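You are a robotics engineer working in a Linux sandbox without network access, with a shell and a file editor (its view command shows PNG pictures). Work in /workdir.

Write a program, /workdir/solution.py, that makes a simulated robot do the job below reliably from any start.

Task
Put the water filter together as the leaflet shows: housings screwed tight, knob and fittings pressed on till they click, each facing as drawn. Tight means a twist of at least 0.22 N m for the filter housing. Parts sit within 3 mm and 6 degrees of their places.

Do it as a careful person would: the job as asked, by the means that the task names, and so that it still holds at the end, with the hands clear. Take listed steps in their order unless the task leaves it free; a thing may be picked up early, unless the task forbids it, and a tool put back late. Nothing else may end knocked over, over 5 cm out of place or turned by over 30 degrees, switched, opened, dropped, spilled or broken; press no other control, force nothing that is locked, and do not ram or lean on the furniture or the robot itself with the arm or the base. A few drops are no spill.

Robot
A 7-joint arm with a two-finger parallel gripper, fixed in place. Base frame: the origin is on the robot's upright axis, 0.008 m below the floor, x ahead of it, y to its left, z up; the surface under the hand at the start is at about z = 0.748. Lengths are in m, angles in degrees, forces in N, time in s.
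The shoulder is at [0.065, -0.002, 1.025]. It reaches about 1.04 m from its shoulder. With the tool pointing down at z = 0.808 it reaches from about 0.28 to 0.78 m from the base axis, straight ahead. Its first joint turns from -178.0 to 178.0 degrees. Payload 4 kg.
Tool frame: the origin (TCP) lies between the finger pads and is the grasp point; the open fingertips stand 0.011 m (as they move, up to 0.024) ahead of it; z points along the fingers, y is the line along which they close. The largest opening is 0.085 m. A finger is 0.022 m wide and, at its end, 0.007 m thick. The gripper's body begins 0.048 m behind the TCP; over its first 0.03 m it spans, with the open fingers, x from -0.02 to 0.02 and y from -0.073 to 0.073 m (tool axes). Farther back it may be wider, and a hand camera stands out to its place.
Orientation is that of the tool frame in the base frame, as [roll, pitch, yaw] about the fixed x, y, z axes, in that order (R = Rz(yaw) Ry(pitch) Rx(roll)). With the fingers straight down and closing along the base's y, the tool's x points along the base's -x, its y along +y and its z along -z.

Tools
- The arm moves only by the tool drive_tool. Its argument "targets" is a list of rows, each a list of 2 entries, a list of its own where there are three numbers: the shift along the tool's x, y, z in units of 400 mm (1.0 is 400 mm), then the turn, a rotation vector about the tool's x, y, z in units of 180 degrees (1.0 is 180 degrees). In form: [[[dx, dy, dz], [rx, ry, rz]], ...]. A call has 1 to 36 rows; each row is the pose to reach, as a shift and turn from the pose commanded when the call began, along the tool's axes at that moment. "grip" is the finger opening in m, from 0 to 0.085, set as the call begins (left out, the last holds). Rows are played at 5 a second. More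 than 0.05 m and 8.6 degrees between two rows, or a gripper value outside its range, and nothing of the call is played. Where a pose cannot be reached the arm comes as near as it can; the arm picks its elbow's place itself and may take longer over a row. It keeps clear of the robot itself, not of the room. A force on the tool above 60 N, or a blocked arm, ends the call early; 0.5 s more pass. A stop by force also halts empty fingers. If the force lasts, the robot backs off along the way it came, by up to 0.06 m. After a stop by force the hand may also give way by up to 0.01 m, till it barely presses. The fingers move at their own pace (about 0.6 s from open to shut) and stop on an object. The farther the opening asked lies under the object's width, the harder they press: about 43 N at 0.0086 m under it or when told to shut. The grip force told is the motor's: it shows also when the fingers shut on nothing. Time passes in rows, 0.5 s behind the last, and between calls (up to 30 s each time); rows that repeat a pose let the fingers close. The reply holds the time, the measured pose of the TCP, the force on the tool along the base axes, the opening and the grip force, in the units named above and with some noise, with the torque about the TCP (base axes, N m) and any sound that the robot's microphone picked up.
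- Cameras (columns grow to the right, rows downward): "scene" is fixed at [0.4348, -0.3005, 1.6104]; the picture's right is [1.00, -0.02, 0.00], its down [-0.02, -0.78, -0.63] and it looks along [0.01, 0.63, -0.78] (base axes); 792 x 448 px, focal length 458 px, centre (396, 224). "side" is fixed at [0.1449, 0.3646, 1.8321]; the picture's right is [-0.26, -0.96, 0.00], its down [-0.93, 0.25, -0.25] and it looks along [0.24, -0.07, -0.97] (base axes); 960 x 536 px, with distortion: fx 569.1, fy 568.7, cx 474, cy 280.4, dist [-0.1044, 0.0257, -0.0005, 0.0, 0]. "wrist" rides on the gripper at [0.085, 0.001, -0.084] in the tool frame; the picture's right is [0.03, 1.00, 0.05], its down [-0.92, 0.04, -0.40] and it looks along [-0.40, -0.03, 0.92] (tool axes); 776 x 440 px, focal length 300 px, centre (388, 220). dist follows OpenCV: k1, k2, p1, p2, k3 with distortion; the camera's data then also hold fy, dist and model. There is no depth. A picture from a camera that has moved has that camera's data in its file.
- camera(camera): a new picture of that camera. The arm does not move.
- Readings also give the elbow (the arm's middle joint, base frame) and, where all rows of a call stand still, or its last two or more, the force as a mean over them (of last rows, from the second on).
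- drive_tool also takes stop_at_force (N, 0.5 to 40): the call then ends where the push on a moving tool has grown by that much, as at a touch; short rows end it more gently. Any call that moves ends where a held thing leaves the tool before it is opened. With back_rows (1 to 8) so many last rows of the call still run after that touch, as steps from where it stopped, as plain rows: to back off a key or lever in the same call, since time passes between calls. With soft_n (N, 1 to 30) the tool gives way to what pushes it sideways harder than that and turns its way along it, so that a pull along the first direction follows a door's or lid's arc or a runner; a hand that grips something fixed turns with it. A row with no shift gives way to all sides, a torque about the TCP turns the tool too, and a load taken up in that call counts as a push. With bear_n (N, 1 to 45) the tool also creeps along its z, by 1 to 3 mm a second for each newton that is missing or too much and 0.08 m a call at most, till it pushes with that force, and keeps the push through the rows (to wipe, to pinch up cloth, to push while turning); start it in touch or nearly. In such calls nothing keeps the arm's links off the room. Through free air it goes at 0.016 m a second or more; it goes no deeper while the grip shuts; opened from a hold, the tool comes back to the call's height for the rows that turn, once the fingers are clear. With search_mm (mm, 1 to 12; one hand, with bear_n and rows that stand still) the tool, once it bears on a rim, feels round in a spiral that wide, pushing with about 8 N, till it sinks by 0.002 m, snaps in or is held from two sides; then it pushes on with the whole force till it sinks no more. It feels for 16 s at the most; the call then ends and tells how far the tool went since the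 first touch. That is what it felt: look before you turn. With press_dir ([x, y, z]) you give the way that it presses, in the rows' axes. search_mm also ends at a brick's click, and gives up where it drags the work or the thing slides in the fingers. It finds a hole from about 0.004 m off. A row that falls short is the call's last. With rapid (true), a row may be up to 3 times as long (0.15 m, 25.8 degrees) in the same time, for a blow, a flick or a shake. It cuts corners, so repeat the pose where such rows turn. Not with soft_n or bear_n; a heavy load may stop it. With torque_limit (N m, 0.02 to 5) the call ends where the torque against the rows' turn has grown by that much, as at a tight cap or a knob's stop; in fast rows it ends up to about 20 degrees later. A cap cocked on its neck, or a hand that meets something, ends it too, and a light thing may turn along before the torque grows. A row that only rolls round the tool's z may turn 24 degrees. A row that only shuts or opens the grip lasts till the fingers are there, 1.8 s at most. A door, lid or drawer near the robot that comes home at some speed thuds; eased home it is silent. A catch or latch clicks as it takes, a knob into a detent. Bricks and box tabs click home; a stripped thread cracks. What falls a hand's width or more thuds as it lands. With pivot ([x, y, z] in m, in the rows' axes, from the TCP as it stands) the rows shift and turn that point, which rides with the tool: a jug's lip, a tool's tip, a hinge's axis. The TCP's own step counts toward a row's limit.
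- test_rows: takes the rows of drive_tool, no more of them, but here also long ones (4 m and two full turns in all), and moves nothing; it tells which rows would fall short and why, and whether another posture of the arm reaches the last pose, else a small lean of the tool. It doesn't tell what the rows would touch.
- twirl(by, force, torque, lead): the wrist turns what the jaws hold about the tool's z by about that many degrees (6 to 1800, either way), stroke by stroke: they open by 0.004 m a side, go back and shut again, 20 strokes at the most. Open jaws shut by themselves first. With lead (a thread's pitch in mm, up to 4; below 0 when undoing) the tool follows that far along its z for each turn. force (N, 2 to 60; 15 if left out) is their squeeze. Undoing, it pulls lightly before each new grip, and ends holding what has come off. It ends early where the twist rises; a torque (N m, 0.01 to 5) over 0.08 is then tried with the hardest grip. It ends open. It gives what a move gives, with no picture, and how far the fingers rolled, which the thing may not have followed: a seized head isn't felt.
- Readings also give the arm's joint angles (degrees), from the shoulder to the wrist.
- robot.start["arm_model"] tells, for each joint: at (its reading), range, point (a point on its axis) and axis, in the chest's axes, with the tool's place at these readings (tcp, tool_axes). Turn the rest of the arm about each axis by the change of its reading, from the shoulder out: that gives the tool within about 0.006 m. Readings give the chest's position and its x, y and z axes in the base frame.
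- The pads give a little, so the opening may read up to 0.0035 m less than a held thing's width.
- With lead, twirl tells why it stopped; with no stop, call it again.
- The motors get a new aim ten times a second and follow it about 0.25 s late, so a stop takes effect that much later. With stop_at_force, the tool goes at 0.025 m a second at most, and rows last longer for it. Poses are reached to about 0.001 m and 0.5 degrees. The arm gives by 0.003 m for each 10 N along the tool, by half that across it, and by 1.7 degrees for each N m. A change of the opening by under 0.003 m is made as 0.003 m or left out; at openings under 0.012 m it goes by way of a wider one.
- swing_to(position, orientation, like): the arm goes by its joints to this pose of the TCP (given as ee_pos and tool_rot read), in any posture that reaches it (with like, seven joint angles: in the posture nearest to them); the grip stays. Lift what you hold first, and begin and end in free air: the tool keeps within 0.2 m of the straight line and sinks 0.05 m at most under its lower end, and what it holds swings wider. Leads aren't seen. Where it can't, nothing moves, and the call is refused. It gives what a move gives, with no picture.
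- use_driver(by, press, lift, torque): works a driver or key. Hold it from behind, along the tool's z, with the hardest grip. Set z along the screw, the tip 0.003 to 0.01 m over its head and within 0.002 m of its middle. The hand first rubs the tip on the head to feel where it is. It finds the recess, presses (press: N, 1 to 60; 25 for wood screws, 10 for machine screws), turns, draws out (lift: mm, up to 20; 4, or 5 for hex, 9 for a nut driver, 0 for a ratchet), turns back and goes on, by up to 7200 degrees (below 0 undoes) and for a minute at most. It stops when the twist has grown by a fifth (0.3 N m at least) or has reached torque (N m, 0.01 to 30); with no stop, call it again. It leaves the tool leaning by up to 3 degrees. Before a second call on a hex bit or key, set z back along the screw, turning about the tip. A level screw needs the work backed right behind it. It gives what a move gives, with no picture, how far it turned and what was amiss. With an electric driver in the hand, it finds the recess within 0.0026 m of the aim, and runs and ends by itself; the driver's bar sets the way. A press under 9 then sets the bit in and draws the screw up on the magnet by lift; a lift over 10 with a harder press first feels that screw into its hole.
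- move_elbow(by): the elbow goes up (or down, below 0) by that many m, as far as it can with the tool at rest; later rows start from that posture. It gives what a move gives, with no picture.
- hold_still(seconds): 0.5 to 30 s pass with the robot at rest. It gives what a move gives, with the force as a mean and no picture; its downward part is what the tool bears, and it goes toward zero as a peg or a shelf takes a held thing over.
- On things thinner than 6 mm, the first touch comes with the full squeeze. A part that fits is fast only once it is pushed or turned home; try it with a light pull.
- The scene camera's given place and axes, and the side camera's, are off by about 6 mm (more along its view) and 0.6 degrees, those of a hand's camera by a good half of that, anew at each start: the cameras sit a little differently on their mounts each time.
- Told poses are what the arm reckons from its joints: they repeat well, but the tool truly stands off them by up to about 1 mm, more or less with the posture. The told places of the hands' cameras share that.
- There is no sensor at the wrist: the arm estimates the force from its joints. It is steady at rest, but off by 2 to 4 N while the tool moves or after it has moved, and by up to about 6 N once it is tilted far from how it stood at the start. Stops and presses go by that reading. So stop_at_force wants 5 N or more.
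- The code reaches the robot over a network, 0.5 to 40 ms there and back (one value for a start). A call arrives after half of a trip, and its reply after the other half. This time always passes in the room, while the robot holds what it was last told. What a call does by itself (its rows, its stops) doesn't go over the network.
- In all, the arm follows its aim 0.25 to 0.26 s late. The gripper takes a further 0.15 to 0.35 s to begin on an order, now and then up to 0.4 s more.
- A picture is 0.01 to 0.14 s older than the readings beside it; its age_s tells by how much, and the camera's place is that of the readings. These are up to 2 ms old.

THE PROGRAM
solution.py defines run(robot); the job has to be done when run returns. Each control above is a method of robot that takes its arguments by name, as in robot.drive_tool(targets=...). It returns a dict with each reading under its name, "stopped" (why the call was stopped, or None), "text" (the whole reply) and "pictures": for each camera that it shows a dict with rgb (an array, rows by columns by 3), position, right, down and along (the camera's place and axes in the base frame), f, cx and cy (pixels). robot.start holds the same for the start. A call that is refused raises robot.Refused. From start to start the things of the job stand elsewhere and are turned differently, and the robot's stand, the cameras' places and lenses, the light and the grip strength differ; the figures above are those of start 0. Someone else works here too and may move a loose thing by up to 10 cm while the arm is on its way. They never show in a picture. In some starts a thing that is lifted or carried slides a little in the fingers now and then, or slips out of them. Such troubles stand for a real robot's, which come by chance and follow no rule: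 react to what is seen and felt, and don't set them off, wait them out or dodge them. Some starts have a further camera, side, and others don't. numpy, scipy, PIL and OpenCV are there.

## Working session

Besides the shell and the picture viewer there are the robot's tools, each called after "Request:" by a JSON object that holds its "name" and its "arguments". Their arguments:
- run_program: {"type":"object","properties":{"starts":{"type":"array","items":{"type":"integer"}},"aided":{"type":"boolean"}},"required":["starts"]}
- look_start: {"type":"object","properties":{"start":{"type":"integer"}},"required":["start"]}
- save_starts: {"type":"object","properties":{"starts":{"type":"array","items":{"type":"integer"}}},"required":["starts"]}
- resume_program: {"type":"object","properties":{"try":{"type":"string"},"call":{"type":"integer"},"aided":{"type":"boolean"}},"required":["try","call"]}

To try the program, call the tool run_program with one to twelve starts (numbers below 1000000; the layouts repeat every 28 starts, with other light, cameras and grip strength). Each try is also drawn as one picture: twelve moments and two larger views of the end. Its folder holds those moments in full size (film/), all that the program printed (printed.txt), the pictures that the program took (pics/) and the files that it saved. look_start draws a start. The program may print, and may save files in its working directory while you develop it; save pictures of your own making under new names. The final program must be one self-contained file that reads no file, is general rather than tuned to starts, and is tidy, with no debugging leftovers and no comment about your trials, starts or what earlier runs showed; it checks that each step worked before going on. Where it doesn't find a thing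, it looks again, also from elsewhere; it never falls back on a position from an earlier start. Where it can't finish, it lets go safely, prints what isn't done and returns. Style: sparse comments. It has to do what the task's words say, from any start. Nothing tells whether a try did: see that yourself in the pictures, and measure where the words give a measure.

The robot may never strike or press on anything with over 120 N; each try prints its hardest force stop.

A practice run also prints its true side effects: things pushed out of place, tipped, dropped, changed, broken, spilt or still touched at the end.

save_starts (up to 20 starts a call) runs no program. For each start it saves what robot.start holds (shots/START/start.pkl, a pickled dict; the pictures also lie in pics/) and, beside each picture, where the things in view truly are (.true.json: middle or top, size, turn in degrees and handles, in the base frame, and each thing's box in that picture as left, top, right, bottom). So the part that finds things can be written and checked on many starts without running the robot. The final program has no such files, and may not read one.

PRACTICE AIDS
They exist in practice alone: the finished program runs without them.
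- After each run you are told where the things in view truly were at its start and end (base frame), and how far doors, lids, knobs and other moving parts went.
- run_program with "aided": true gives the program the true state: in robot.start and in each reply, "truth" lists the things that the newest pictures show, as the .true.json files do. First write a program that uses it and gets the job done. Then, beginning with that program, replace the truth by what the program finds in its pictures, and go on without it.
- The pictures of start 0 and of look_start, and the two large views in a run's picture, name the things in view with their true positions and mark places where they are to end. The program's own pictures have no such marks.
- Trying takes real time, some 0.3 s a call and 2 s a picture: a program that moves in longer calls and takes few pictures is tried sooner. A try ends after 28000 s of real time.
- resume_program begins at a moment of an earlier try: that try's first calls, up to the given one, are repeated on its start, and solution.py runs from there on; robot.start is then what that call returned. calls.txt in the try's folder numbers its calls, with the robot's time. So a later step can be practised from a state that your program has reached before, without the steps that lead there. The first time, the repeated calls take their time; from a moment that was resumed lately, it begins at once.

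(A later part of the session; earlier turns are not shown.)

```bash
cd /workdir && cat src/d_parts.py src/e_plan.py
```

```text
BOARD_TOP = 14.5


def chain(points, radius):
    return [rod(a, b, radius) for a, b in zip(points, points[1:])]


def circle(radius, z, count):
    return [heading(a) * radius + UP * z for a in np.linspace(0, 360, count + 1)]


def hands(yaws, rolls):
    return tuple((yaw, roll) for roll in rolls for yaw in yaws)


@dataclass
class Grip:
    width: float = 0.0
    point: tuple = (0, 0, 0)
    depth: float = 0.0              # from that point to the fingertips
    axis: tuple = (0, 0, 1)         # along which the part touches the pads
    hands: tuple = ((0, 0),)        # the hand's (yaw, roll) on it, the best first
    slope: float = -5.5             # what a lean of the hand adds to the depth, times its sine


@dataclass(eq=False)
class Kind:
    """A sort of part, in mm from the middle of its foot, facing as it does on the base."""
    name: str
    shape: list
    colour: str
    swatch: list                    # points that show its colour
    grip: Grip
    is_round: bool = True
    rest: float = 0.0               # height of its foot over the board
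    falls: tuple = ((90, 0, 0),)    # the turns that lay it on its side
    other_grip: Grip = None


def cartridge(colour):
    return Kind(f"{colour} cartridge", [rod(0, 102.5, 17.1, "sab", 7.8, end_radius=17.3)], colour,
                circle(13.5, 102, 6) + [UP * z for z in (10, 25, 40, 55, 70)], Grip(34.6, (0, 0, 90), 13))


NECK = [(0, -y, z) for y, z in ((0, 54), (0, 112), (0.9, 121), (4.5, 129.3), (11.2, 135.8), (19.4, 139.9),
                                (28.5, 141.2), (38, 141), (48, 138.6), (54.6, 131.2), (56.3, 121), (56.2, 104))]
RING_HANDS = tuple((yaw, side * roll) for roll in (10, 0, 16, 22) for yaw, side in ((0, -1), (180, 1)))
RING = Kind("sealing ring", chain(circle(25.25, 2.4, 24), 2.25), "red", circle(25.2, 2.4, 12),
            Grip(4.7, (0, 25.2, 2.4), 3.6, (1, 0, 0), RING_HANDS, slope=0), rest=7.3, falls=())
TUBE = Kind("core tube", [rod(0, 113, 7.35, "sabh", 4.9)], "grey", [UP * z for z in range(8, 108, 11)],
            Grip(14.6, (0, 0, 100), 16))
CARTRIDGES = [cartridge(colour) for colour in ("white", "black", "orange")]
HOUSING = Kind("filter housing", [rod(0, 14.6, 27.15, "sabh", 23.35)], "blue", circle(25.5, 11, 12),
               Grip(53.5, (0, 0, 103), 13))
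HOUSING_BOWL = rod(0, 117, 27.5, "")
CORE = Kind("valve core", [rod(1.2, 14.6, 6.4, "sa"), rod(14.6, 26.4, 9.4, "sb"), rod(26.4, 38.2, 3.7, "sb")], "brass",
            circle(6, 24, 6), Grip(19.4, (0, 0, 23), 5), rest=1.0)
KNOB = Kind("knob", [rod(0, 16, 12.83, "sab"), rod(16, 18.5, 12.83, "b", end_radius=11.15)], "blue", circle(8, 10, 6),
            Grip(25.6, (0, 0, 11), 7))
ELBOW = Kind("hose elbow",
             [rod(1, 15, 4.55, "sa"), rod(15, 42.4, 9.2, "sa"), rod(42.4, 44.7, 9.2, "b", end_radius=6.55),
              rod((-8, 0, 34.3), (-26.6, 0, 34.3), 5.3), rod((-26.6, 0, 34.3), (-34.4, 0, 34.3), 5.7, "sb", end_radius=4.2)],
             "black", [(0, 0, 22), (4, 0, 36), (0, 4, 36), (0, -4, 36)] + [(-x, 0, 34) for x in (12, 18, 24, 30)],
             Grip(18.5, (0, 0, 34), 13, hands=hands((180, 0), (0, 5, -5, 10, -10))), is_round=False, rest=1.5,
             falls=((90, 0, 0), (-90, 0, 0)), other_grip=Grip(43.6, (-12.6, 0, 34.3), 14, hands=hands((-90, 90), [0])))
GAUGE = Kind("pressure gauge",
             [rod(0, 15, 3.35, "sa"), rod(15, 29, 7.8, "sa"), rod((0, -8, 46.5), (0, 8, 46.5), 19.4, "sab"),
              rod((0, -8, 46.5), (0, -9.5, 46.5), 16.8, "b")],
             "grey", [(x, y, z) for x, z in ((-14, 47), (14, 47), (0, 61), (0, 36)) for y in (-4, 4)],
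             Grip(39.0, (0, 0, 46.5), 11, (0, 1, 0), hands([-90], (0, 6, -6, 12, -12))), is_round=False, rest=1.0,
             falls=((90, 0, 0), (-90, 0, 0)), other_grip=Grip(39.0, (0, 0, 46.5), 14, (0, 1, 0), hands((-90, 90), [0])))
SPOUT = Kind("spout",
             [rod(0, 14.5, 5.2, ""), rod(14.5, 50.3, 9.6, "sab"), rod(50.3, 54, 9.6, "", end_radius=5)] + chain(NECK, 3.8),
             "chrome", circle(6, 53, 3) + NECK[2:10],
             Grip(8.2, (0, 0, 122), 14, hands=hands((90, -90), (0, 3, -3))), is_round=False, rest=2.0,
             falls=((0, 93, 0), (0, -93, 0)), other_grip=Grip(19.2, (0, 0, 38), 14, hands=hands((0, 180), [0])))
RAILS = Kind("rails", [edge for y in (-13.5, 9.5) for z in (0, -RING.rest) for edge in
                       chain([(-32, y, z), (32, y, z), (32, y + 4, z), (-32, y + 4, z), (-32, y, z)], 0)], "", [(0, 0, 0)], Grip())
RAIL_POINTS = [(x, y, z) for x in range(-34, 35, 4) for y in (-13.5, -9.5, 9.5, 13.5) for z in (-0.5, -4)]
PEG_POINTS = circle(6, 10, 6)
BASE = Kind("filter base", PORT_SHAPES + [(*socket[:5], "sh") for socket in SOCKET_SHAPES], "blue",
            [at + point for at in PORTS for point in circle(7, 37, 4)], Grip())
SEARCH_ORDER = [HOUSING, RING, *CARTRIDGES[::-1], KNOB, CORE, TUBE, SPOUT, ELBOW, GAUGE]


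class Part(Body):
    def __init__(self, kind, p, R, scale, grip=None):
        super().__init__(kind.shape, p, R, scale)
        self.kind, self.by_tint = kind, kind is RING
        self.lying = R[2, 2] < 0.5
        self.grip = grip or (self.lying and kind.other_grip) or kind.grip
        self.width = self.grip.width * scale / 1000
        self.opening = self.width + (0.015 if self.lying else 0.01)
        self.radius = self.width / 2 + self.grip.point[1] * scale / 1000

    @property
    def grip_point(self):
        return self.world(self.grip.point)

    @property
    def hull(self):
        return Body([HOUSING_BOWL], self.p, self.R, self.scale) if self.kind is HOUSING else self

    @property
    def skin(self):
        return surface_points(self.hull)

    @property
    def middle(self):
        return (self.skin.min(0) + self.skin.max(0)) / 2

    def overlaps(self, other):
        return np.linalg.norm(self.middle - other.middle) < 0.015 or other.hull.contains(self.skin, 1).mean() > 0.25

    def with_grip(self, grip):
        return Part(self.kind, self.p, self.R, self.scale, grip)

    def ways_to_take(self):
        """As (cost, part). A fallen tube or cartridge goes by either end, a standing elbow also along its barb."""
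        if self.lying and self.kind in (TUBE, *CARTRIDGES):
            across = unit(np.cross(self.R[:, 2], UP))
            return [(0, self), (0, self.turned(rotvec(across * np.pi), self.middle))]
        if self.kind is ELBOW and not self.lying:
            return [(0, self), (4, self.with_grip(ELBOW.other_grip))]
        return [(0, self)]

    def ways_to_shift(self):
        """Only to be moved, a long part can be taken anywhere."""
        if self.lying and self.kind in (TUBE, *CARTRIDGES, HOUSING):
            return [(abs(z - 52) / 40, self.with_grip(replace(self.grip, point=(0, 0, z)))) for z in (8, 30, 52, 74, 96)]
        return self.ways_to_take()


def ramp(value, zero, one):
    return np.clip((value - zero) / (one - zero), 0, 1)


def edge_field(view):
    """Edge strength (0 to 1) times the cosine and sine of twice the edge normal's angle."""
    logs = np.log(cv2.GaussianBlur(view.rgb, (0, 0), 0.7) + 20)
    gx, gy = (cv2.Sobel(logs, -1, *order) / 8 for order in ((1, 0), (0, 1)))
    field = np.dstack([(gx * gx - gy * gy).sum(2), 2 * (gx * gy).sum(2)])
    return field / ((gx * gx + gy * gy).sum(2, keepdims=True) + 0.13 ** 2)


class Finder:
    """Looks for parts in a set of views, first by colour and then by outline."""

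    def __init__(self, views, white, scale):
        self.views, self.white, self.scale = views, white, scale
        self.fields = [edge_field(view) for view in views]

    def colour_map(self, number, colour):
        rgb = (cv2.GaussianBlur(self.views[number].rgb, (0, 0), 1.0) + 8) / self.white
        red, yellow = np.log(rgb[..., 0] / rgb[..., 1]), np.log(rgb[..., 1] / rgb[..., 2])
        bright = rgb.mean(2) / np.median(rgb[::8, ::8].mean(2))
        grey = ramp(np.abs(red + yellow), 0.3, 0.14) * ramp(np.abs(red - yellow), 0.4, 0.2)
        likeness = {
            "red": lambda: ramp(red - 0.3 * yellow, 0.27, 0.45),
            "orange": lambda: ramp(red + 0.6 * yellow, 0.42, 0.65),
            "brass": lambda: ramp(yellow, 0.45, 0.8),
            "blue": lambda: ramp(red + yellow, 0.0, -0.4),
            "grey": lambda: grey,
            "black": lambda: grey * ramp(bright, 1.25, 0.85),
            "white": lambda: ramp(np.abs(red + yellow), 0.42, 0.25) * ramp(bright, 0.6, 1.3),
            "chrome": lambda: ramp(red + yellow, -0.1, 0.05) * ramp(
                cv2.GaussianBlur(np.linalg.norm(self.fields[number], axis=2), (0, 0), 2.5), 0.1, 0.55),
        }[colour]()
        return cv2.GaussianBlur(likeness.astype(np.float32), (0, 0), 1.0)

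    def colour_score(self, maps, part, shifts):
        points = part.world(part.kind.swatch) + shifts[:, None]
        total, weight = 0.0, 0.3
        for view, image in zip(self.views, maps):
            pixels = view.project(points)
            clear = sample(view.clear, pixels)
            total, weight = total + (sample(image, pixels) * clear).mean(1), weight + clear.mean(1)
        return total / weight

    def edge_score(self, part, shifts):
        total, weight = np.zeros(len(shifts)), 0.3
        for view, field in zip(self.views, self.fields):
            if not sample(view.clear, view.project(part.world(part.kind.swatch))).any():
                continue
            points, tangents = part.outline(view)
            nx, ny = project_edges(view, part, points, tangents)[1].T
            pixels = view.project(part.world(points) + shifts[:, None])
            clear = sample(view.clear, pixels)
            along = (sample(field, pixels) * np.c_[nx * nx - ny * ny, 2 * nx * ny]).sum(2)
            total, weight = total + (along * clear).mean(1), weight + clear.mean(1)
        return total / weight

    def clutter(self, points):
        seen = [(sample(view.clear, view.project(points)), sample(field, view.project(points)))
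                for view, field in zip(self.views, self.fields)]
        return np.median([(clear @ np.linalg.norm(edges, axis=1) + 1) / (clear.sum() + 1) for clear, edges in seen])

    def refine(self, part, others):
        if part.kind is RING:
            part, _ = fit_ring(part, self, np.diag([0.012, 0.012, 0.015, 0.5, 0.5, 0])[:5], others)
        else:
            part, _ = fit_part(part, self.views, others, (6, 3, 1.5) if part.lying else (3, 2, 1.5))
        maps, still = [self.colour_map(n, part.kind.colour) for n in range(len(self.views))], np.zeros((1, 3))
        return (self.edge_score(part, still) * np.sqrt(self.colour_score(maps, part, still)))[0], part

    def find(self, kind, poses, centre, radius, taken=(), tries=10):
        """Candidates as (score, part), best first. poses lists the (rotation, foot height) it may rest in."""
        maps = [self.colour_map(n, kind.colour) for n in range(len(self.views))]
        standing_out = [image - 0.6 * cv2.blur(image, (41, 41)) for image in maps]
        cells = grid(radius, 0.004) + centre * [1, 1, 0]
        side = round(len(cells) ** 0.5)
        free = np.linalg.norm((cells - centre)[:, :2], axis=1) < radius
        for at, keep_off in taken:
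            free &= np.linalg.norm((cells - at)[:, :2], axis=1) > keep_off
        scores = np.zeros((len(poses), len(cells)))
        for row, (R, z) in zip(scores, poses):
            row[free] = self.colour_score(standing_out, Part(kind, UP * z, R, self.scale), cells[free])
        best = scores.max(0)
        peaks = np.flatnonzero((best == ndimage.maximum_filter(best.reshape(side, side), 5).ravel()) & (best > 0.12))
        shifts, found = grid(0.0075, 0.0015), []
        for peak in peaks[np.argsort(-best[peaks])][:tries]:
            options = []
            for number in np.argsort(-scores[:, peak])[:10]:
                part = Part(kind, cells[peak] + UP * poses[number][1], poses[number][0], self.scale)
                score = self.edge_score(part, shifts) * np.sqrt(self.colour_score(maps, part, shifts))
                options.append((score.max(), part.at(part.p + shifts[score.argmax()], part.R)))
            found.append(max(options, key=lambda option: option[0]))
        distinct = []
        for score, part in sorted(found, key=lambda option: -option[0]):
            if all(np.linalg.norm((part.p - other.p)[:2]) > max(0.018, 1.6 * part.radius) for _, other in distinct):
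                distinct.append((score, part))
        return distinct


def grid(radius, step):
    line = np.arange(-round(radius / step), round(radius / step) + 1) * step
    return np.array([[x, y, 0] for x in line for y in line])


def standing_poses(kind, z):
    sag = rotvec([np.radians(3.5 if kind is SPOUT else 0), 0, 0])
    yaws = [0] if kind.is_round else range(0, 180 if kind is GAUGE else 360, 10 if kind is SPOUT else 15)
    return [(rot_z(yaw) @ sag, z) for yaw in yaws]


def lying_poses(kind, floor, scale):
    fallen = [Part(kind, np.zeros(3), rotvec(np.radians(turn)), scale) for turn in kind.falls]
    return [(rot_z(yaw) @ part.R, floor - part.skin[:, 2].min()) for part in fallen for yaw in range(0, 360, 8)]


def plate_colour(views, base):
    points = base.world([[x, y, PLATE_TOP] for x in (-120, -75, 0, 75, 120) for y in (-20, -10)])
    colour = np.median(np.vstack([sample(view.rgb, view.project(points)) for view in views]), 0) + 8
    return colour / colour.mean()


def dial_in_front(gauge, views):
    """The gauge's outline is alike from both sides; only the dial is brighter than its case."""
    votes = 0.0
    for view in views:
        facing = unit(gauge.grip_point - view.eye) @ gauge.R[:, 1]
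        face = view.project(gauge.world([(x, -9.5 * np.sign(facing), 46.5 + z) for x in (-8, 0, 8) for z in (-4, 5)]))
        eye = gauge.local(view.eye) - gauge.grip.point
        angles = np.arctan2(eye[0], eye[2]) + np.linspace(-0.9, 0.9, 9)
        case = view.project(gauge.world([(19.4 * np.sin(a), 0, 46.5 + 19.4 * np.cos(a)) for a in angles]))
        ratio = (np.median(sample(view.rgb, face)) + 8) / (np.percentile(sample(view.rgb, case), 35) + 8)
        votes += facing ** 3 * sample(view.clear, face).min() * np.log(ratio / 1.35)
        log('     dial', round(facing, 2), round(ratio, 2))
    return votes > 0


def find_rails(ring, finder):
    """The pair of rails that a ring is laid out on."""
    shifts, options = grid(0.006, 0.001), []
    for deg in range(0, 180, 2):
        rails = Part(RAILS, ring.p, rot_z(deg), ring.scale)
        scores = finder.edge_score(rails, shifts)
        options.append((scores.max(), rails.at(ring.p + shifts[scores.argmax()], rails.R)))
    return max(options, key=lambda option: option[0])[1]


def ring_on_socket(seated, finder, base):
    """The likeliest way for a ring to lie on its socket (flat on the plate, on the rim or aslant), and how red it is."""
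    maps = [finder.colour_map(n, RING.colour) for n in range(len(finder.views))]

    def redness(ring):
        points, values = ring.world(circle(25.25, 2.2, 48)), []
        for view, image in zip(finder.views, maps):
            sight = points[:, None] + unit(view.eye - points)[:, None] * np.arange(0.004, 0.03, 0.002)[:, None]
            pixels = view.project(points[~base.contains(sight, 0.5).any(1)])
            values += list(sample(image, pixels)[sample(view.clear, pixels) > 0.99])
        return sum(values) / (len(values) + 1)

    middle = seated.world(UP * 2.2)
    caught = [seated.turned(rotvec(heading(yaw) * np.radians(tilt)), middle, UP * (seated.radius * np.radians(tilt) + lift / 1000))
              for tilt, lift in ((13, 0), (18, 0), (21, 0), (13, 5), (7, 3), (7, 7), (7, 11), (0, 6), (0, 9), (0, 12))
              for yaw in (range(0, 360, 15) if tilt else [0])]
    options = [(redness(seated) + 0.05, seated)] + [(redness(ring), ring) for ring in caught]
    log('     redness', round(options[0][0], 2), round(max(o[0] for o in options[1:]), 2))
    return max(options, key=lambda option: option[0])


def fit_part(part, views, others=(), reaches=(5, 3, 1.5)):
    free = part.lying and len(views) > 1
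    tilt = 0.08 if free else 0.02 if part.kind.rest or part.lying else 0.004
    spread = [0.003, 0.003, 0.004 if free else 0.0007, tilt, tilt, 1e-6 if part.kind.is_round else 0.06, 0.06 if part.lying else 1e-6]
    return fit_edges(lambda x: part.at(part.p + x[:3], rotvec(UP * x[6]) @ part.R @ rotvec(x[3:6])),
                     spread, views, reaches, others)


class Fingers:
    """What the fingers hide, in the tool's frame."""

    def __init__(self, width):
        self.boxes = finger_boxes(width + 0.004)

    def contains(self, points, margin):
        return np.any([((points > box[0]) & (points < box[-1])).all(-1)
                       for box in np.sort(self.boxes, axis=1)], axis=0)


def best_motion(part, points, merit, freedoms):
    """Moves the part about its grip point to where its points have most merit. A freedom is a (shift, turn) limit."""
    pivot, freedoms = part.grip_point, np.array(freedoms, float)

    def motion(x):
        twist = np.atleast_2d(x.T) @ freedoms
        return Rotation.from_rotvec(twist[:, 3:]).as_matrix(), twist[:, :3]

    def misfit(x):
        turn, shift = motion(x)
        moved = (part.world(points) - pivot) @ turn.transpose(0, 2, 1) + (pivot + shift)[:, None]
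        return -merit(moved) * (1 - 0.07 * np.abs(x).sum(0))

    best = differential_evolution(misfit, [(-1, 1)] * len(freedoms), popsize=40, maxiter=80, x0=np.zeros(len(freedoms)),
                                  seed=0, vectorized=True, updating="deferred", polish=False)
    (turn,), (shift,) = motion(best.x)
    return part.turned(turn, pivot, shift)


def fit_ring(ring, finder, freedoms, hiding=()):
    """Lays a ring along the middle of the red band, then onto the band's edges."""
    bands = []
    for number, view in enumerate(finder.views):
        red, size = finder.colour_map(number, RING.colour), 0.002 * view.focal[0] / np.linalg.norm(view.eye - ring.p)
        bands.append(cv2.GaussianBlur(red, (0, 0), 0.8 * size) - 0.8 * cv2.GaussianBlur(red, (0, 0), 4 * size))

    def merit(points):
        return sum(sample(band, view.project(points)).mean(1) for view, band in zip(finder.views, bands))

    rough = best_motion(ring, circle(25.2, 2.4, 48), merit, freedoms)
    return fit_edges(lambda x: rough.turned(rotvec(rough.R[:, :2] @ x[3:]), rough.p, x[:3]), [0.001] * 3 + [0.03] * 2,
                     finder.views, (2.5, 2, 1.5), hiding)


def fit_held(held, view, others, white):
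    """Where the part sits in the fingers: it can shift and pivot between the pads and roll about its gripped axis."""
    picture = in_hand([view])
    hiding = [Fingers(view.hand[2])] + [other.seen_from(*view.hand[:2]) for other in others]
    axis = held.R @ held.grip.axis
    freedoms = [(0.008, 0, 0, 0, 0, 0), (0, 0, 0.012, 0, 0, 0), (0, 0, 0, 0, 0.3, 0)]
    if held.kind is RING:
        fit = fit_ring(held, Finder([picture], white, held.scale), freedoms + [(0, 0.003, 0, 0, 0, 0), (0, 0, 0, *axis * 0.7)], hiding)
        log('     held', rel(fit[0], held), round(fit[1], 2))
        return fit
    roll = 1e-6 if held.kind.is_round else 0.45
    field = cv2.GaussianBlur(edge_field(picture), (0, 0), 1.5)
    points, tangents = held.outline(picture, hiding)
    nx, ny = project_edges(picture, held, points, tangents)[1].T

    def merit(moved):
        return (sample(field, picture.project(moved)) * np.c_[nx * nx - ny * ny, 2 * nx * ny]).sum(2).mean(1)

    def polish(start):
        def build(x):
            return start.turned(rotvec(x[3:6] + axis * x[6]), start.grip_point, x[:3])
        return fit_edges(build, [1e-3, 2e-4, 3e-4, 0.004, 0.015, 0.004, roll / 6], [picture], (3, 2, 1.5), hiding)

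    near, far = polish(held), polish(best_motion(held, points, merit, freedoms + [(0, 0, 0, *axis * roll)]))
    log('     held', rel(near[0], held), round(near[1], 2), rel(far[0], held), round(far[1], 2))
    return far if far[1] > max(near[1] + 0.13, 0.45) else near


def hand_boxes(width):
    """The room the hand takes, as (low, high) corners over x, |y| and z of the tool."""
    tip, half = fingertip_reach(width), width / 2
    return np.array([
        [(-0.011, half, tip - 0.038), (0.011, half + 0.0075, tip)],
        [(-0.008, half, tip - 0.038), (0.008, half + 0.015, tip - 0.006)],
        [(-0.0195, min(half, 0.018), -0.048), (0.0195, half + 0.03, tip - 0.036)],
        [(-0.02, 0, -0.08), (0.02, 0.064 + 0.2 * half, -0.045)],
        [(-0.038, 0, -0.11), (0.038, 0.064, -0.078)],
        [(-0.047, 0, -0.3), (0.08, 0.047, -0.11)],
        [(0.03, 0, -0.12), (0.11, 0.025, -0.072)]])


def hand_bottom(p, R, width):
    corners = np.vstack([box_corners(*box.T) for box in hand_boxes(width)])
    return p[2] + min((corners @ R[2]).min(), (corners * [1, -1, 1] @ R[2]).min())


def clearance(p, R, width, cloud):
    """The hand's distance from the nearest point of the cloud."""
    boxes = hand_boxes(width)
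    local = (cloud - p) @ R
    local[:, 1] = np.abs(local[:, 1])
    outside = np.maximum(np.maximum(boxes[:, None, 0] - local, local - boxes[:, None, 1]), 0)
    return np.sqrt((outside ** 2).sum(-1).min(initial=1.0))


def grasp_pose(part, yaw, lean, roll, floor, holders):
    """The TCP's pose on a part; the angles are in the part's axes.

    The fingertips stay over the floor and the holders' points, and then grip more with their low corner."""
    R = part.R @ tool_down(yaw, lean) @ rotvec([np.radians(roll), 0, 0])
    reach, back = fingertip_reach(part.width), part.opening / 2 + 0.0075
    p = part.grip_point - R[:, 2] * (reach - (part.grip.depth + part.grip.slope * abs(np.sin(np.radians(lean)))) / 1000)
    corner = p + R @ [-np.copysign(0.011, R[2, 0]), 0, reach]
    lifts = max(0.0, floor + 0.0003 - corner[2] + abs(R[2, 1]) * back) + np.arange(0, 0.012, 0.0004)[:, None]
    share = 0.75 * ramp(lifts, 0, 0.004) * ramp(abs(R[2, 0]), 0.03, 0.2)
    places = p + UP * lifts + share * (part.grip_point - corner) * [1, 1, 0]
    x, y, z = ((holders[:, None] - places) @ R).T
    blocked = ((np.abs(x) < 0.012) & (np.abs(y) > part.width / 2) & (np.abs(y) < back + 0.001) & (z < reach)).any(1)
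    return places[-1 if blocked.all() else blocked.argmin()], R


def as_gripped(part, p, R):
    """The part in the tool's frame, once the pads have centred and squared it."""
    held = part.seen_from(p, R)
    axis = held.R @ held.grip.axis
    return held.turned(rotvec(np.cross(axis, unit(axis * [1, 0, 1]))), held.grip_point, held.grip_point * [0, -1, 0])


def tool_pose(held, foot, facing):
    R = facing @ held.R.T
    return foot - R @ held.p, R


def roomiest(kin, options, width, cloud, floor):
    """Of the options (cost, p, R, label), the one within reach that leaves the hand most room: (cost, label)."""
    best = np.inf, None
    for cost, p, R, label in sorted(options, key=lambda option: option[0]):
        if cost >= best[0]:
            break
        if R[2, 2] > -0.5 or hand_bottom(p, R, width) < floor - 0.001:
            continue
        near = cloud[np.linalg.norm((cloud - p + 0.1 * R[:, 2])[:, :2], axis=1) < 0.22]
        gap = min(clearance(p + UP * z, R, width, near) for z in (0, 0.05))
        cost += 8 * ramp(gap, 0.014, 0) ** 2
        q = kin.posture(p + UP * 0.025, R) if gap > 0.0005 and cost < best[0] else None
        if q is not None and kin.posture(p, R) is not None:
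            cost += 0.3 * ramp(abs(q[6]), 60, 160) + 0.7 * bool(q[2]) + ramp(q[3], 30, 8)
            best = min(best, (cost, label), key=lambda option: option[0])
    return best
```

```bash
cd /workdir && cat src/m_job.py src/m_planner.py
```

```text
class Failure(Exception):
    """The job can't go on."""


class Mishap(Exception):
    """This attempt at a step went wrong."""


class Cell:
    """The arm, its camera and what is known of the things on the table."""

    def __init__(self, robot):
        self.robot = robot
        self.arm = arm = Arm(robot)
        self.mount = np.zeros(6)
        self.first_view = View(robot.start["pictures"]["wrist"], self.mount, (arm.p, arm.R, arm.width))
        self.eye_in_tool = (self.first_view.eye - arm.p) @ arm.R
        self.gaze_in_tool = self.first_view.axes[:, 2] @ arm.R
        self.table = 0.745
        self.base = None
        self.white = np.ones(3)
        self.loose = []
        self.fitted = []    # in the base's frame
        self.holders = np.zeros((0, 3))     # points on the boards' rails and pegs

    def on_base(self, part):
        return part.carried_to(self.base.p, self.base.R)

    @property
    def mounted(self):
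        return [self.on_base(part) for part in self.fitted]

    @property
    def levels(self):
        """The heights of the table, the boards and the base's plate."""
        return self.table + np.array([0, BOARD_TOP, PLATE_TOP]) * self.base.scale / 1000

    def ground(self, part):
        """The level that a part is on, and the holders' points round it."""
        floor = self.levels[self.levels < part.skin[:, 2].min() + 0.004].max(initial=self.table)
        return floor, self.holders[np.linalg.norm(self.holders - part.middle, axis=1) < 0.1]

    def cloud(self, without=None, with_base=False):
        base = [surface_points(self.base), self.base.world(PLATE_POINTS)] if with_base else [self.base.p]
        return np.vstack([part.skin for part in self.loose + self.mounted if part is not without] + base)

    def blocking(self, body, within=0.15):
        """What may stand between the camera and this body."""
        return [part.hull for part in self.loose + self.mounted
                if part is not body and part.kind is not RING and np.linalg.norm(part.p - body.p) < within]

    def look(self):
        arm = self.arm
        return View(self.robot.camera(camera="wrist")["pictures"]["wrist"], self.mount, (arm.p, arm.R, arm.width))

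    def look_at(self, target, turn, lean, height):
        """A picture of target with the TCP that high over the table; turn counts from straight outwards."""
        kin = self.arm.kin
        outwards = kin.azimuth(target)
        for tip in (0, 8, 16, 24, 32, 40):
            R = rotvec(heading(outwards - 90) * np.radians(tip)) @ tool_down(outwards + turn, lean)
            gaze, offset = R @ self.gaze_in_tool, R @ self.eye_in_tool
            p = target + gaze * (self.table + height + offset[2] - target[2]) / gaze[2] - offset
            if kin.posture(p, R) is not None:
                self.arm.travel(p, R)
                return self.look()
        return None

    def find_base(self):
        fixed = [View(picture) for name, picture in self.robot.start["pictures"].items() if name != "wrist"]
        hints = sorted(filter(None, (spot_base(v, self.table) for v in fixed + [self.first_view])), key=lambda f: -f[0])
        places = [hint[1].p for hint in hints] + [heading(a) * 0.58 + UP * self.table for a in (45, 10, 80, -25, 115)]
        for place in places:
            view = self.look_at(place, 140, 0, 0.25)
            found = view and spot_base(view, self.table)
            if not found:
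                continue
            middle = found[1].world([0, -15, 35])
            views = [view] + [self.look_at(middle, *pose) for pose in
                              ((150, 20, 0.2), (70, -10, 0.18), (-10, 0, 0.18), (-90, 15, 0.19), (-150, -12, 0.18))]
            base, quality = calibrate([v for v in views if v], found[1], self.mount)
            log('base', base.p.round(4), round(bearing(base.R[:, 0]), 2), round(base.scale, 4), round(quality, 2), (self.mount * 1000).round(1))
            if quality > 0.6:
                self.base, self.table, self.white = base, base.p[2], plate_colour([v for v in views if v], base)
                return
            self.mount[:] = 0
        raise Failure("the filter base wasn't found")

    def track_base(self, views, pivot, spread, carried, search=False):
        """Keeps the base's place up to date; says whether it was seen."""
        def fit(guess):
            hiding = [part.carried_to(guess.p, guess.R).hull for part in self.fitted if part.kind is not RING] + carried
            return fit_edges(lambda x: guess.turned(rot_z(x[2]), guess.world(pivot), [x[0], x[1], 0]), spread, views,
                             (5, 3, 2, 1.5), hiding)

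        base = Part(BASE, self.base.p, self.base.R, self.base.scale)
        fits = [fit(base)]
        if search and fits[0][1] < 0.7:
            poses = [(rot_z(turn) @ base.R, self.table) for turn in range(-45, 46, 3)]
            fits += [fit(guess) for _, guess in Finder(views, self.white, base.scale).find(BASE, poses, base.p, 0.14, tries=5)[:3]]
        seen, quality = max(fits, key=lambda each: each[1])
        log('   base', views[0].tag, (1000 * (seen.world(pivot) - base.world(pivot)))[:2].round(1), round(bearing(seen.R[:, 0]) - bearing(base.R[:, 0]), 1), round(quality, 2), self.arm.q[[2, 6]])
        if quality > 0.5:
            self.base = self.base.at(seen.p, seen.R)
        return quality > 0.5

    def scan(self, centre, twist=0):
        views = [self.look_at(centre, turn + twist, lean, 0.27) for turn, lean in ((-90, -5), (0, -18), (80, -5), (140, 0))]
        return Finder([view for view in views if view], self.white, self.base.scale)

    def clear_spot(self):
        """The barest patch of table behind the base."""
        finder, patch = self.scan(self.base.world([0, 160, 0])), grid(0.07, 0.003)
        spots = [self.base.world([x, y, 0]) for x in range(-80, 81, 20) for y in (150, 170)]
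        log('   clutter', np.round([finder.clutter(spot + patch) for spot in spots], 3))
        return min(spots, key=lambda spot: finder.clutter(spot + patch) + 0.2 * np.linalg.norm(spot - self.base.p))

    def forget_moved(self, views, centre, radius):
        """Strikes off the parts near centre that aren't where they were; says whether there were any."""
        def is_gone(part):
            others = self.blocking(part)
            sight = [len(match_edges(view, part, 1, others)[0]) / (len(part.outline(view)[0]) + 10) for view in views]
            return sum(sight) > 0.6 and fit_part(part, views, others)[1] < 0.3

        gone = [part for part in self.loose if np.linalg.norm((part.p - centre)[:2]) < radius and is_gone(part)]
        if gone: log('   gone', [(part.kind.name, show(part)) for part in gone])
        self.loose = [part for part in self.loose if part not in gone]
        return bool(gone)

    def note_part(self, part, finder, on_holder):
        if part.kind is GAUGE and not dial_in_front(part, finder.views):
            part = part.spun(180)
        if on_holder and part.kind is RING:
            rails = find_rails(part, finder)
            log('     rails', rel(rails, part))
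            part = part.spun(bearing(rails.R[:, 0]) - bearing(part.R[:, 0]))
            self.holders = np.vstack([self.holders, rails.world(RAIL_POINTS)])
        elif on_holder:
            self.holders = np.vstack([self.holders, part.world(PEG_POINTS)])
        log('    ', show(part))
        self.loose.append(part)

    def survey(self, centres, steps, radius=0.24, twist=0, strays=False):
        """Looks round these places for the parts that the steps still lack."""
        base, finders = self.base, [(self.scan(centre, twist), centre) for centre in centres]
        for finder, centre in finders:
            self.forget_moved(finder.views, centre, 0.16)
        for kind in SEARCH_ORDER:
            its_steps = [step for step in steps if step.kind is kind]
            wanted = len(its_steps) - sum(part.kind is kind for part in self.loose)
            if wanted <= 0:
                continue
            poses, hits = standing_poses(kind, base.world(UP * (BOARD_TOP + kind.rest))[2]), []
            taken = [(part.p, part.radius + 0.003) for part in self.loose + self.mounted]
            if strays:
                poses += [pose for z in self.levels for pose in standing_poses(kind, z) + lying_poses(kind, z, base.scale)]
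                taken += [(port, 0.018) for port in base.world(PORTS)]
                step = its_steps[0]
                in_seat = [pose for z in np.arange(step.seat, step.mouth + 1, 3) for pose in standing_poses(kind, base.world(UP * z)[2])]
                hits += [(*hit, finder) for finder, _ in finders for hit in finder.find(kind, in_seat, base.world(step.at), 0.006)]
            else:
                taken += [(base.world([x, 0, 0]), 0.09) for x in (-85, 0, 85)]
            hits += [(*hit, finder) for finder, centre in finders for hit in finder.find(kind, poses, centre, radius, taken)]
            hits = [(*finder.refine(part, self.blocking(part)), finder)
                    for _, part, finder in sorted(hits, key=lambda hit: -hit[0])[:wanted + 3]]
            log(' ', kind.name, [round(hit[0], 2) for hit in hits], finders[-1][0].views[-1].tag)
            for score, part, finder in sorted(hits, key=lambda hit: -hit[0]):
                if wanted and score > 0.12 and not any(part.overlaps(other) for other in self.loose):
                    self.note_part(part, finder, not strays)
                    wanted -= 1


@dataclass(eq=False)
class Step:
    """Heights are those of the part's foot, in the base's mm."""
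    kind: Kind
    at: np.ndarray
    mouth: float            # where it meets what takes it
    release: float          # how far down the hand brings it
    seat: float
    finish: str = "set"
    lean: float = 0.0       # the hand's best lean
    leeway: float = 14.0    # and how readily it is given up
    touch: float = 5.0      # N that count as a stop on the way in
    tilt: float = 0.0

    def for_grip(self, held):
        """A ring goes on aslant, with its far side hooked over the rim, as the finger inside it stops on the rim."""
        if self.kind is not RING:
            return self
        fingertip = [(x, 0, fingertip_reach(held.width)) for x in (-0.011, 0.011)]
        under = np.clip(2.4 - held.local(fingertip)[:, 2].min(), 3.5, 10)
        release = SOCKET_TOP - 3.75 + under / 2
        return replace(self, tilt=np.degrees((under + 1.8) / 50.5), release=release, mouth=release + 5)


STEPS = ([Step(RING, at, SOCKET_TOP + 3, SOCKET_TOP - 2, PLATE_TOP, leeway=5) for at in SOCKETS]
         + [Step(TUBE, at, 41.5, 27.7, 27.7) for at in SOCKETS]
         + [Step(kind, at, 141.5, 27.7, 27.7, "slide", touch=9) for kind, at in zip(CARTRIDGES, SOCKETS)]
         + [Step(HOUSING, at, SOCKET_TOP, 40, 31.4, "screw", leeway=2) for at in SOCKETS]
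         + [Step(CORE, PORTS[2], PORT_TOP, 29.5, 29.5),
            Step(KNOB, PORTS[2], 68, 58, 56.5, "click"),
            Step(ELBOW, PORTS[0], PORT_TOP, 31, 29.5, "click", lean=24, leeway=8),
            Step(GAUGE, PORTS[1], PORT_TOP, 31, 29.5, "click", lean=8),
            Step(SPOUT, PORTS[3], PORT_TOP, 31, 29.5, "click")])


@dataclass
class Plan:
    cost: float = np.inf
    found: Part = None      # the part as it is listed
    part: Part = None       # the same, spun and with the grip to use
    hand: tuple = ()        # yaw, lean, roll
    target: object = None   # the spin to seat it with, or the part as it is to be laid aside


class Planner:
    """Chooses grasps that serve both to take a part and to put it where it goes."""

    def __init__(self, cell):
        self.cell, self.kin = cell, cell.arm.kin
        self.missed = []

    def seat_pose(self, step, held, z, spin):
        base = self.cell.base
        return tool_pose(held, base.world(step.at + UP * z), base.R @ rot_z(spin) @ rotvec([np.radians(step.tilt), 0, 0]))

    def seating(self, step, held):
        """The (cost, spin) to seat a part with. A fallen fitting may first have to be stood up facing elsewhere."""
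        cell, step, options = self.cell, step.for_grip(held), []
        for spin in range(0, 360, 10) if step.kind.is_round or held.lying else [0]:
            p, R = self.seat_pose(step, held, step.release, spin)
            cost = 0.3 * (1 + R[:, 0] @ cell.base.R[:, 1]) + 10 * bool(spin and not step.kind.is_round)
            options.append((cost + 2 * (step.finish == "screw" and abs(cell.arm.wrist_turn(p, R)) > 90), p, R, spin))
        return roomiest(self.kin, options, held.width + 0.008, cell.cloud(), cell.levels[2])

    def grip_cost(self, part, p, R):
        """A shallow bite, a holder close by and an earlier miss count against a grasp."""
        x, _, z = (part.grip_point - p) @ R
        bite = min(fingertip_reach(part.width) - z, 0.011 - abs(x))
        if bite < 0.0003:
            return np.inf
        gap = np.linalg.norm(self.cell.holders - part.grip_point, axis=1).min(initial=1) if part.kind is RING else 1
        misses = sum(np.linalg.norm(p - at) < 0.008 and angle_between(R, rot) < 12 for at, rot in self.missed)
        return 10 * ramp(bite, min(part.grip.depth, 6) / 1000, 0) ** 2 + ramp(gap, 0.011, 0.004) + 3 * misses

    def cheapest(self, found, ways, leans, placing, best):
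        """ways and leans are lists of (cost, choice); placing(part, held) gives the (cost, target) of what follows."""
        cell = self.cell
        cloud, ground = cell.cloud(found, with_base=True), cell.ground(ways[0][1])
        choices = [(way_cost + lean_cost + 0.3 * rank, part, (yaw, lean, roll)) for way_cost, part in ways
                   for lean_cost, lean in leans for rank, (yaw, roll) in enumerate(part.grip.hands)]
        for cost, part, hand in sorted(choices, key=lambda choice: choice[0]):
            if cost >= best.cost:
                break
            grasps = [(spun, *grasp_pose(spun, *hand, *ground))
                      for spun in map(part.spun, range(0, 360, 10) if part.kind.is_round else [0])]
            options = [(self.grip_cost(spun, p, R), p, R, spun) for spun, p, R in grasps]
            options = [option for option in options if cost + option[0] < best.cost]
            taking, part = roomiest(self.kin, options, part.opening, cloud, ground[0])
            if cost + taking < best.cost:
                putting, target = placing(part, as_gripped(part, *grasp_pose(part, *hand, *ground)))
                if cost + taking + putting < best.cost:
                    best = Plan(cost + taking + putting, found, part, hand, target)
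        return best

    def to_seat(self, step, found, best, as_it_lies=None):
        leans = [(abs(lean - 48) / 14 if found.lying else abs(lean - step.lean) / step.leeway, lean) for lean in range(-56, 57, 8)]
        return self.cheapest(found, (as_it_lies or found).ways_to_take(), leans, lambda _, held: self.seating(step, held), best)

    def to_spot(self, step, found, best, spot):
        """Moves a part that is awkward to take to a clear spot, turned so that it can be taken from there."""
        cell = self.cell
        shift = np.r_[(spot - found.middle)[:2], cell.table - found.skin[:, 2].min()]
        moves = [(rot_z(yaw), found.middle, shift) for yaw in range(0, 360, 30)]
        later = [self.to_seat(step, found, Plan(), found.turned(*move)).cost for move in moves]
        log('   later', np.round(later, 1))

        def placing(part, held):
            laid = [part.turned(*move) for move in moves]
            options = [(cost, *tool_pose(held, there.p, there.R), there) for cost, there in zip(later, laid)]
            return roomiest(self.kin, options, part.opening, cell.cloud(found, with_base=True), cell.table)

        leans = [(1.5 + abs(lean) / 20, lean + upright) for lean in range(-48, 49, 12) for upright in ((90, -90) if found.lying else [0])]
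        return self.cheapest(found, found.ways_to_shift(), leans, placing, best)

    def candidates(self, step):
        return sorted((part for part in self.cell.loose if part.kind is step.kind), key=lambda part: np.linalg.norm(part.p))

    def direct(self, step):
        plan = Plan()
        for found in self.candidates(step):
            plan = self.to_seat(step, found, plan)
        return plan

    def choose(self, step):
        plan = self.direct(step)
        log('   direct', round(plan.cost, 2))
        if plan.part is None or (plan.part.lying and plan.cost > 4.5):
            spot = self.cell.clear_spot()
            for found in self.candidates(step):
                plan = self.to_spot(step, found, plan, spot)
        if plan.part is None:
            raise Failure(f"the {step.kind.name} can't be gripped where it is")
        log('   plan', round(plan.cost, 2), plan.hand, plan.part.grip.point, int(wrap(bearing(plan.part.R[:,0])-bearing(plan.found.R[:,0]))), show(plan.part), show(plan.target) if isinstance(plan.target, Part) else plan.target)
        return plan
```

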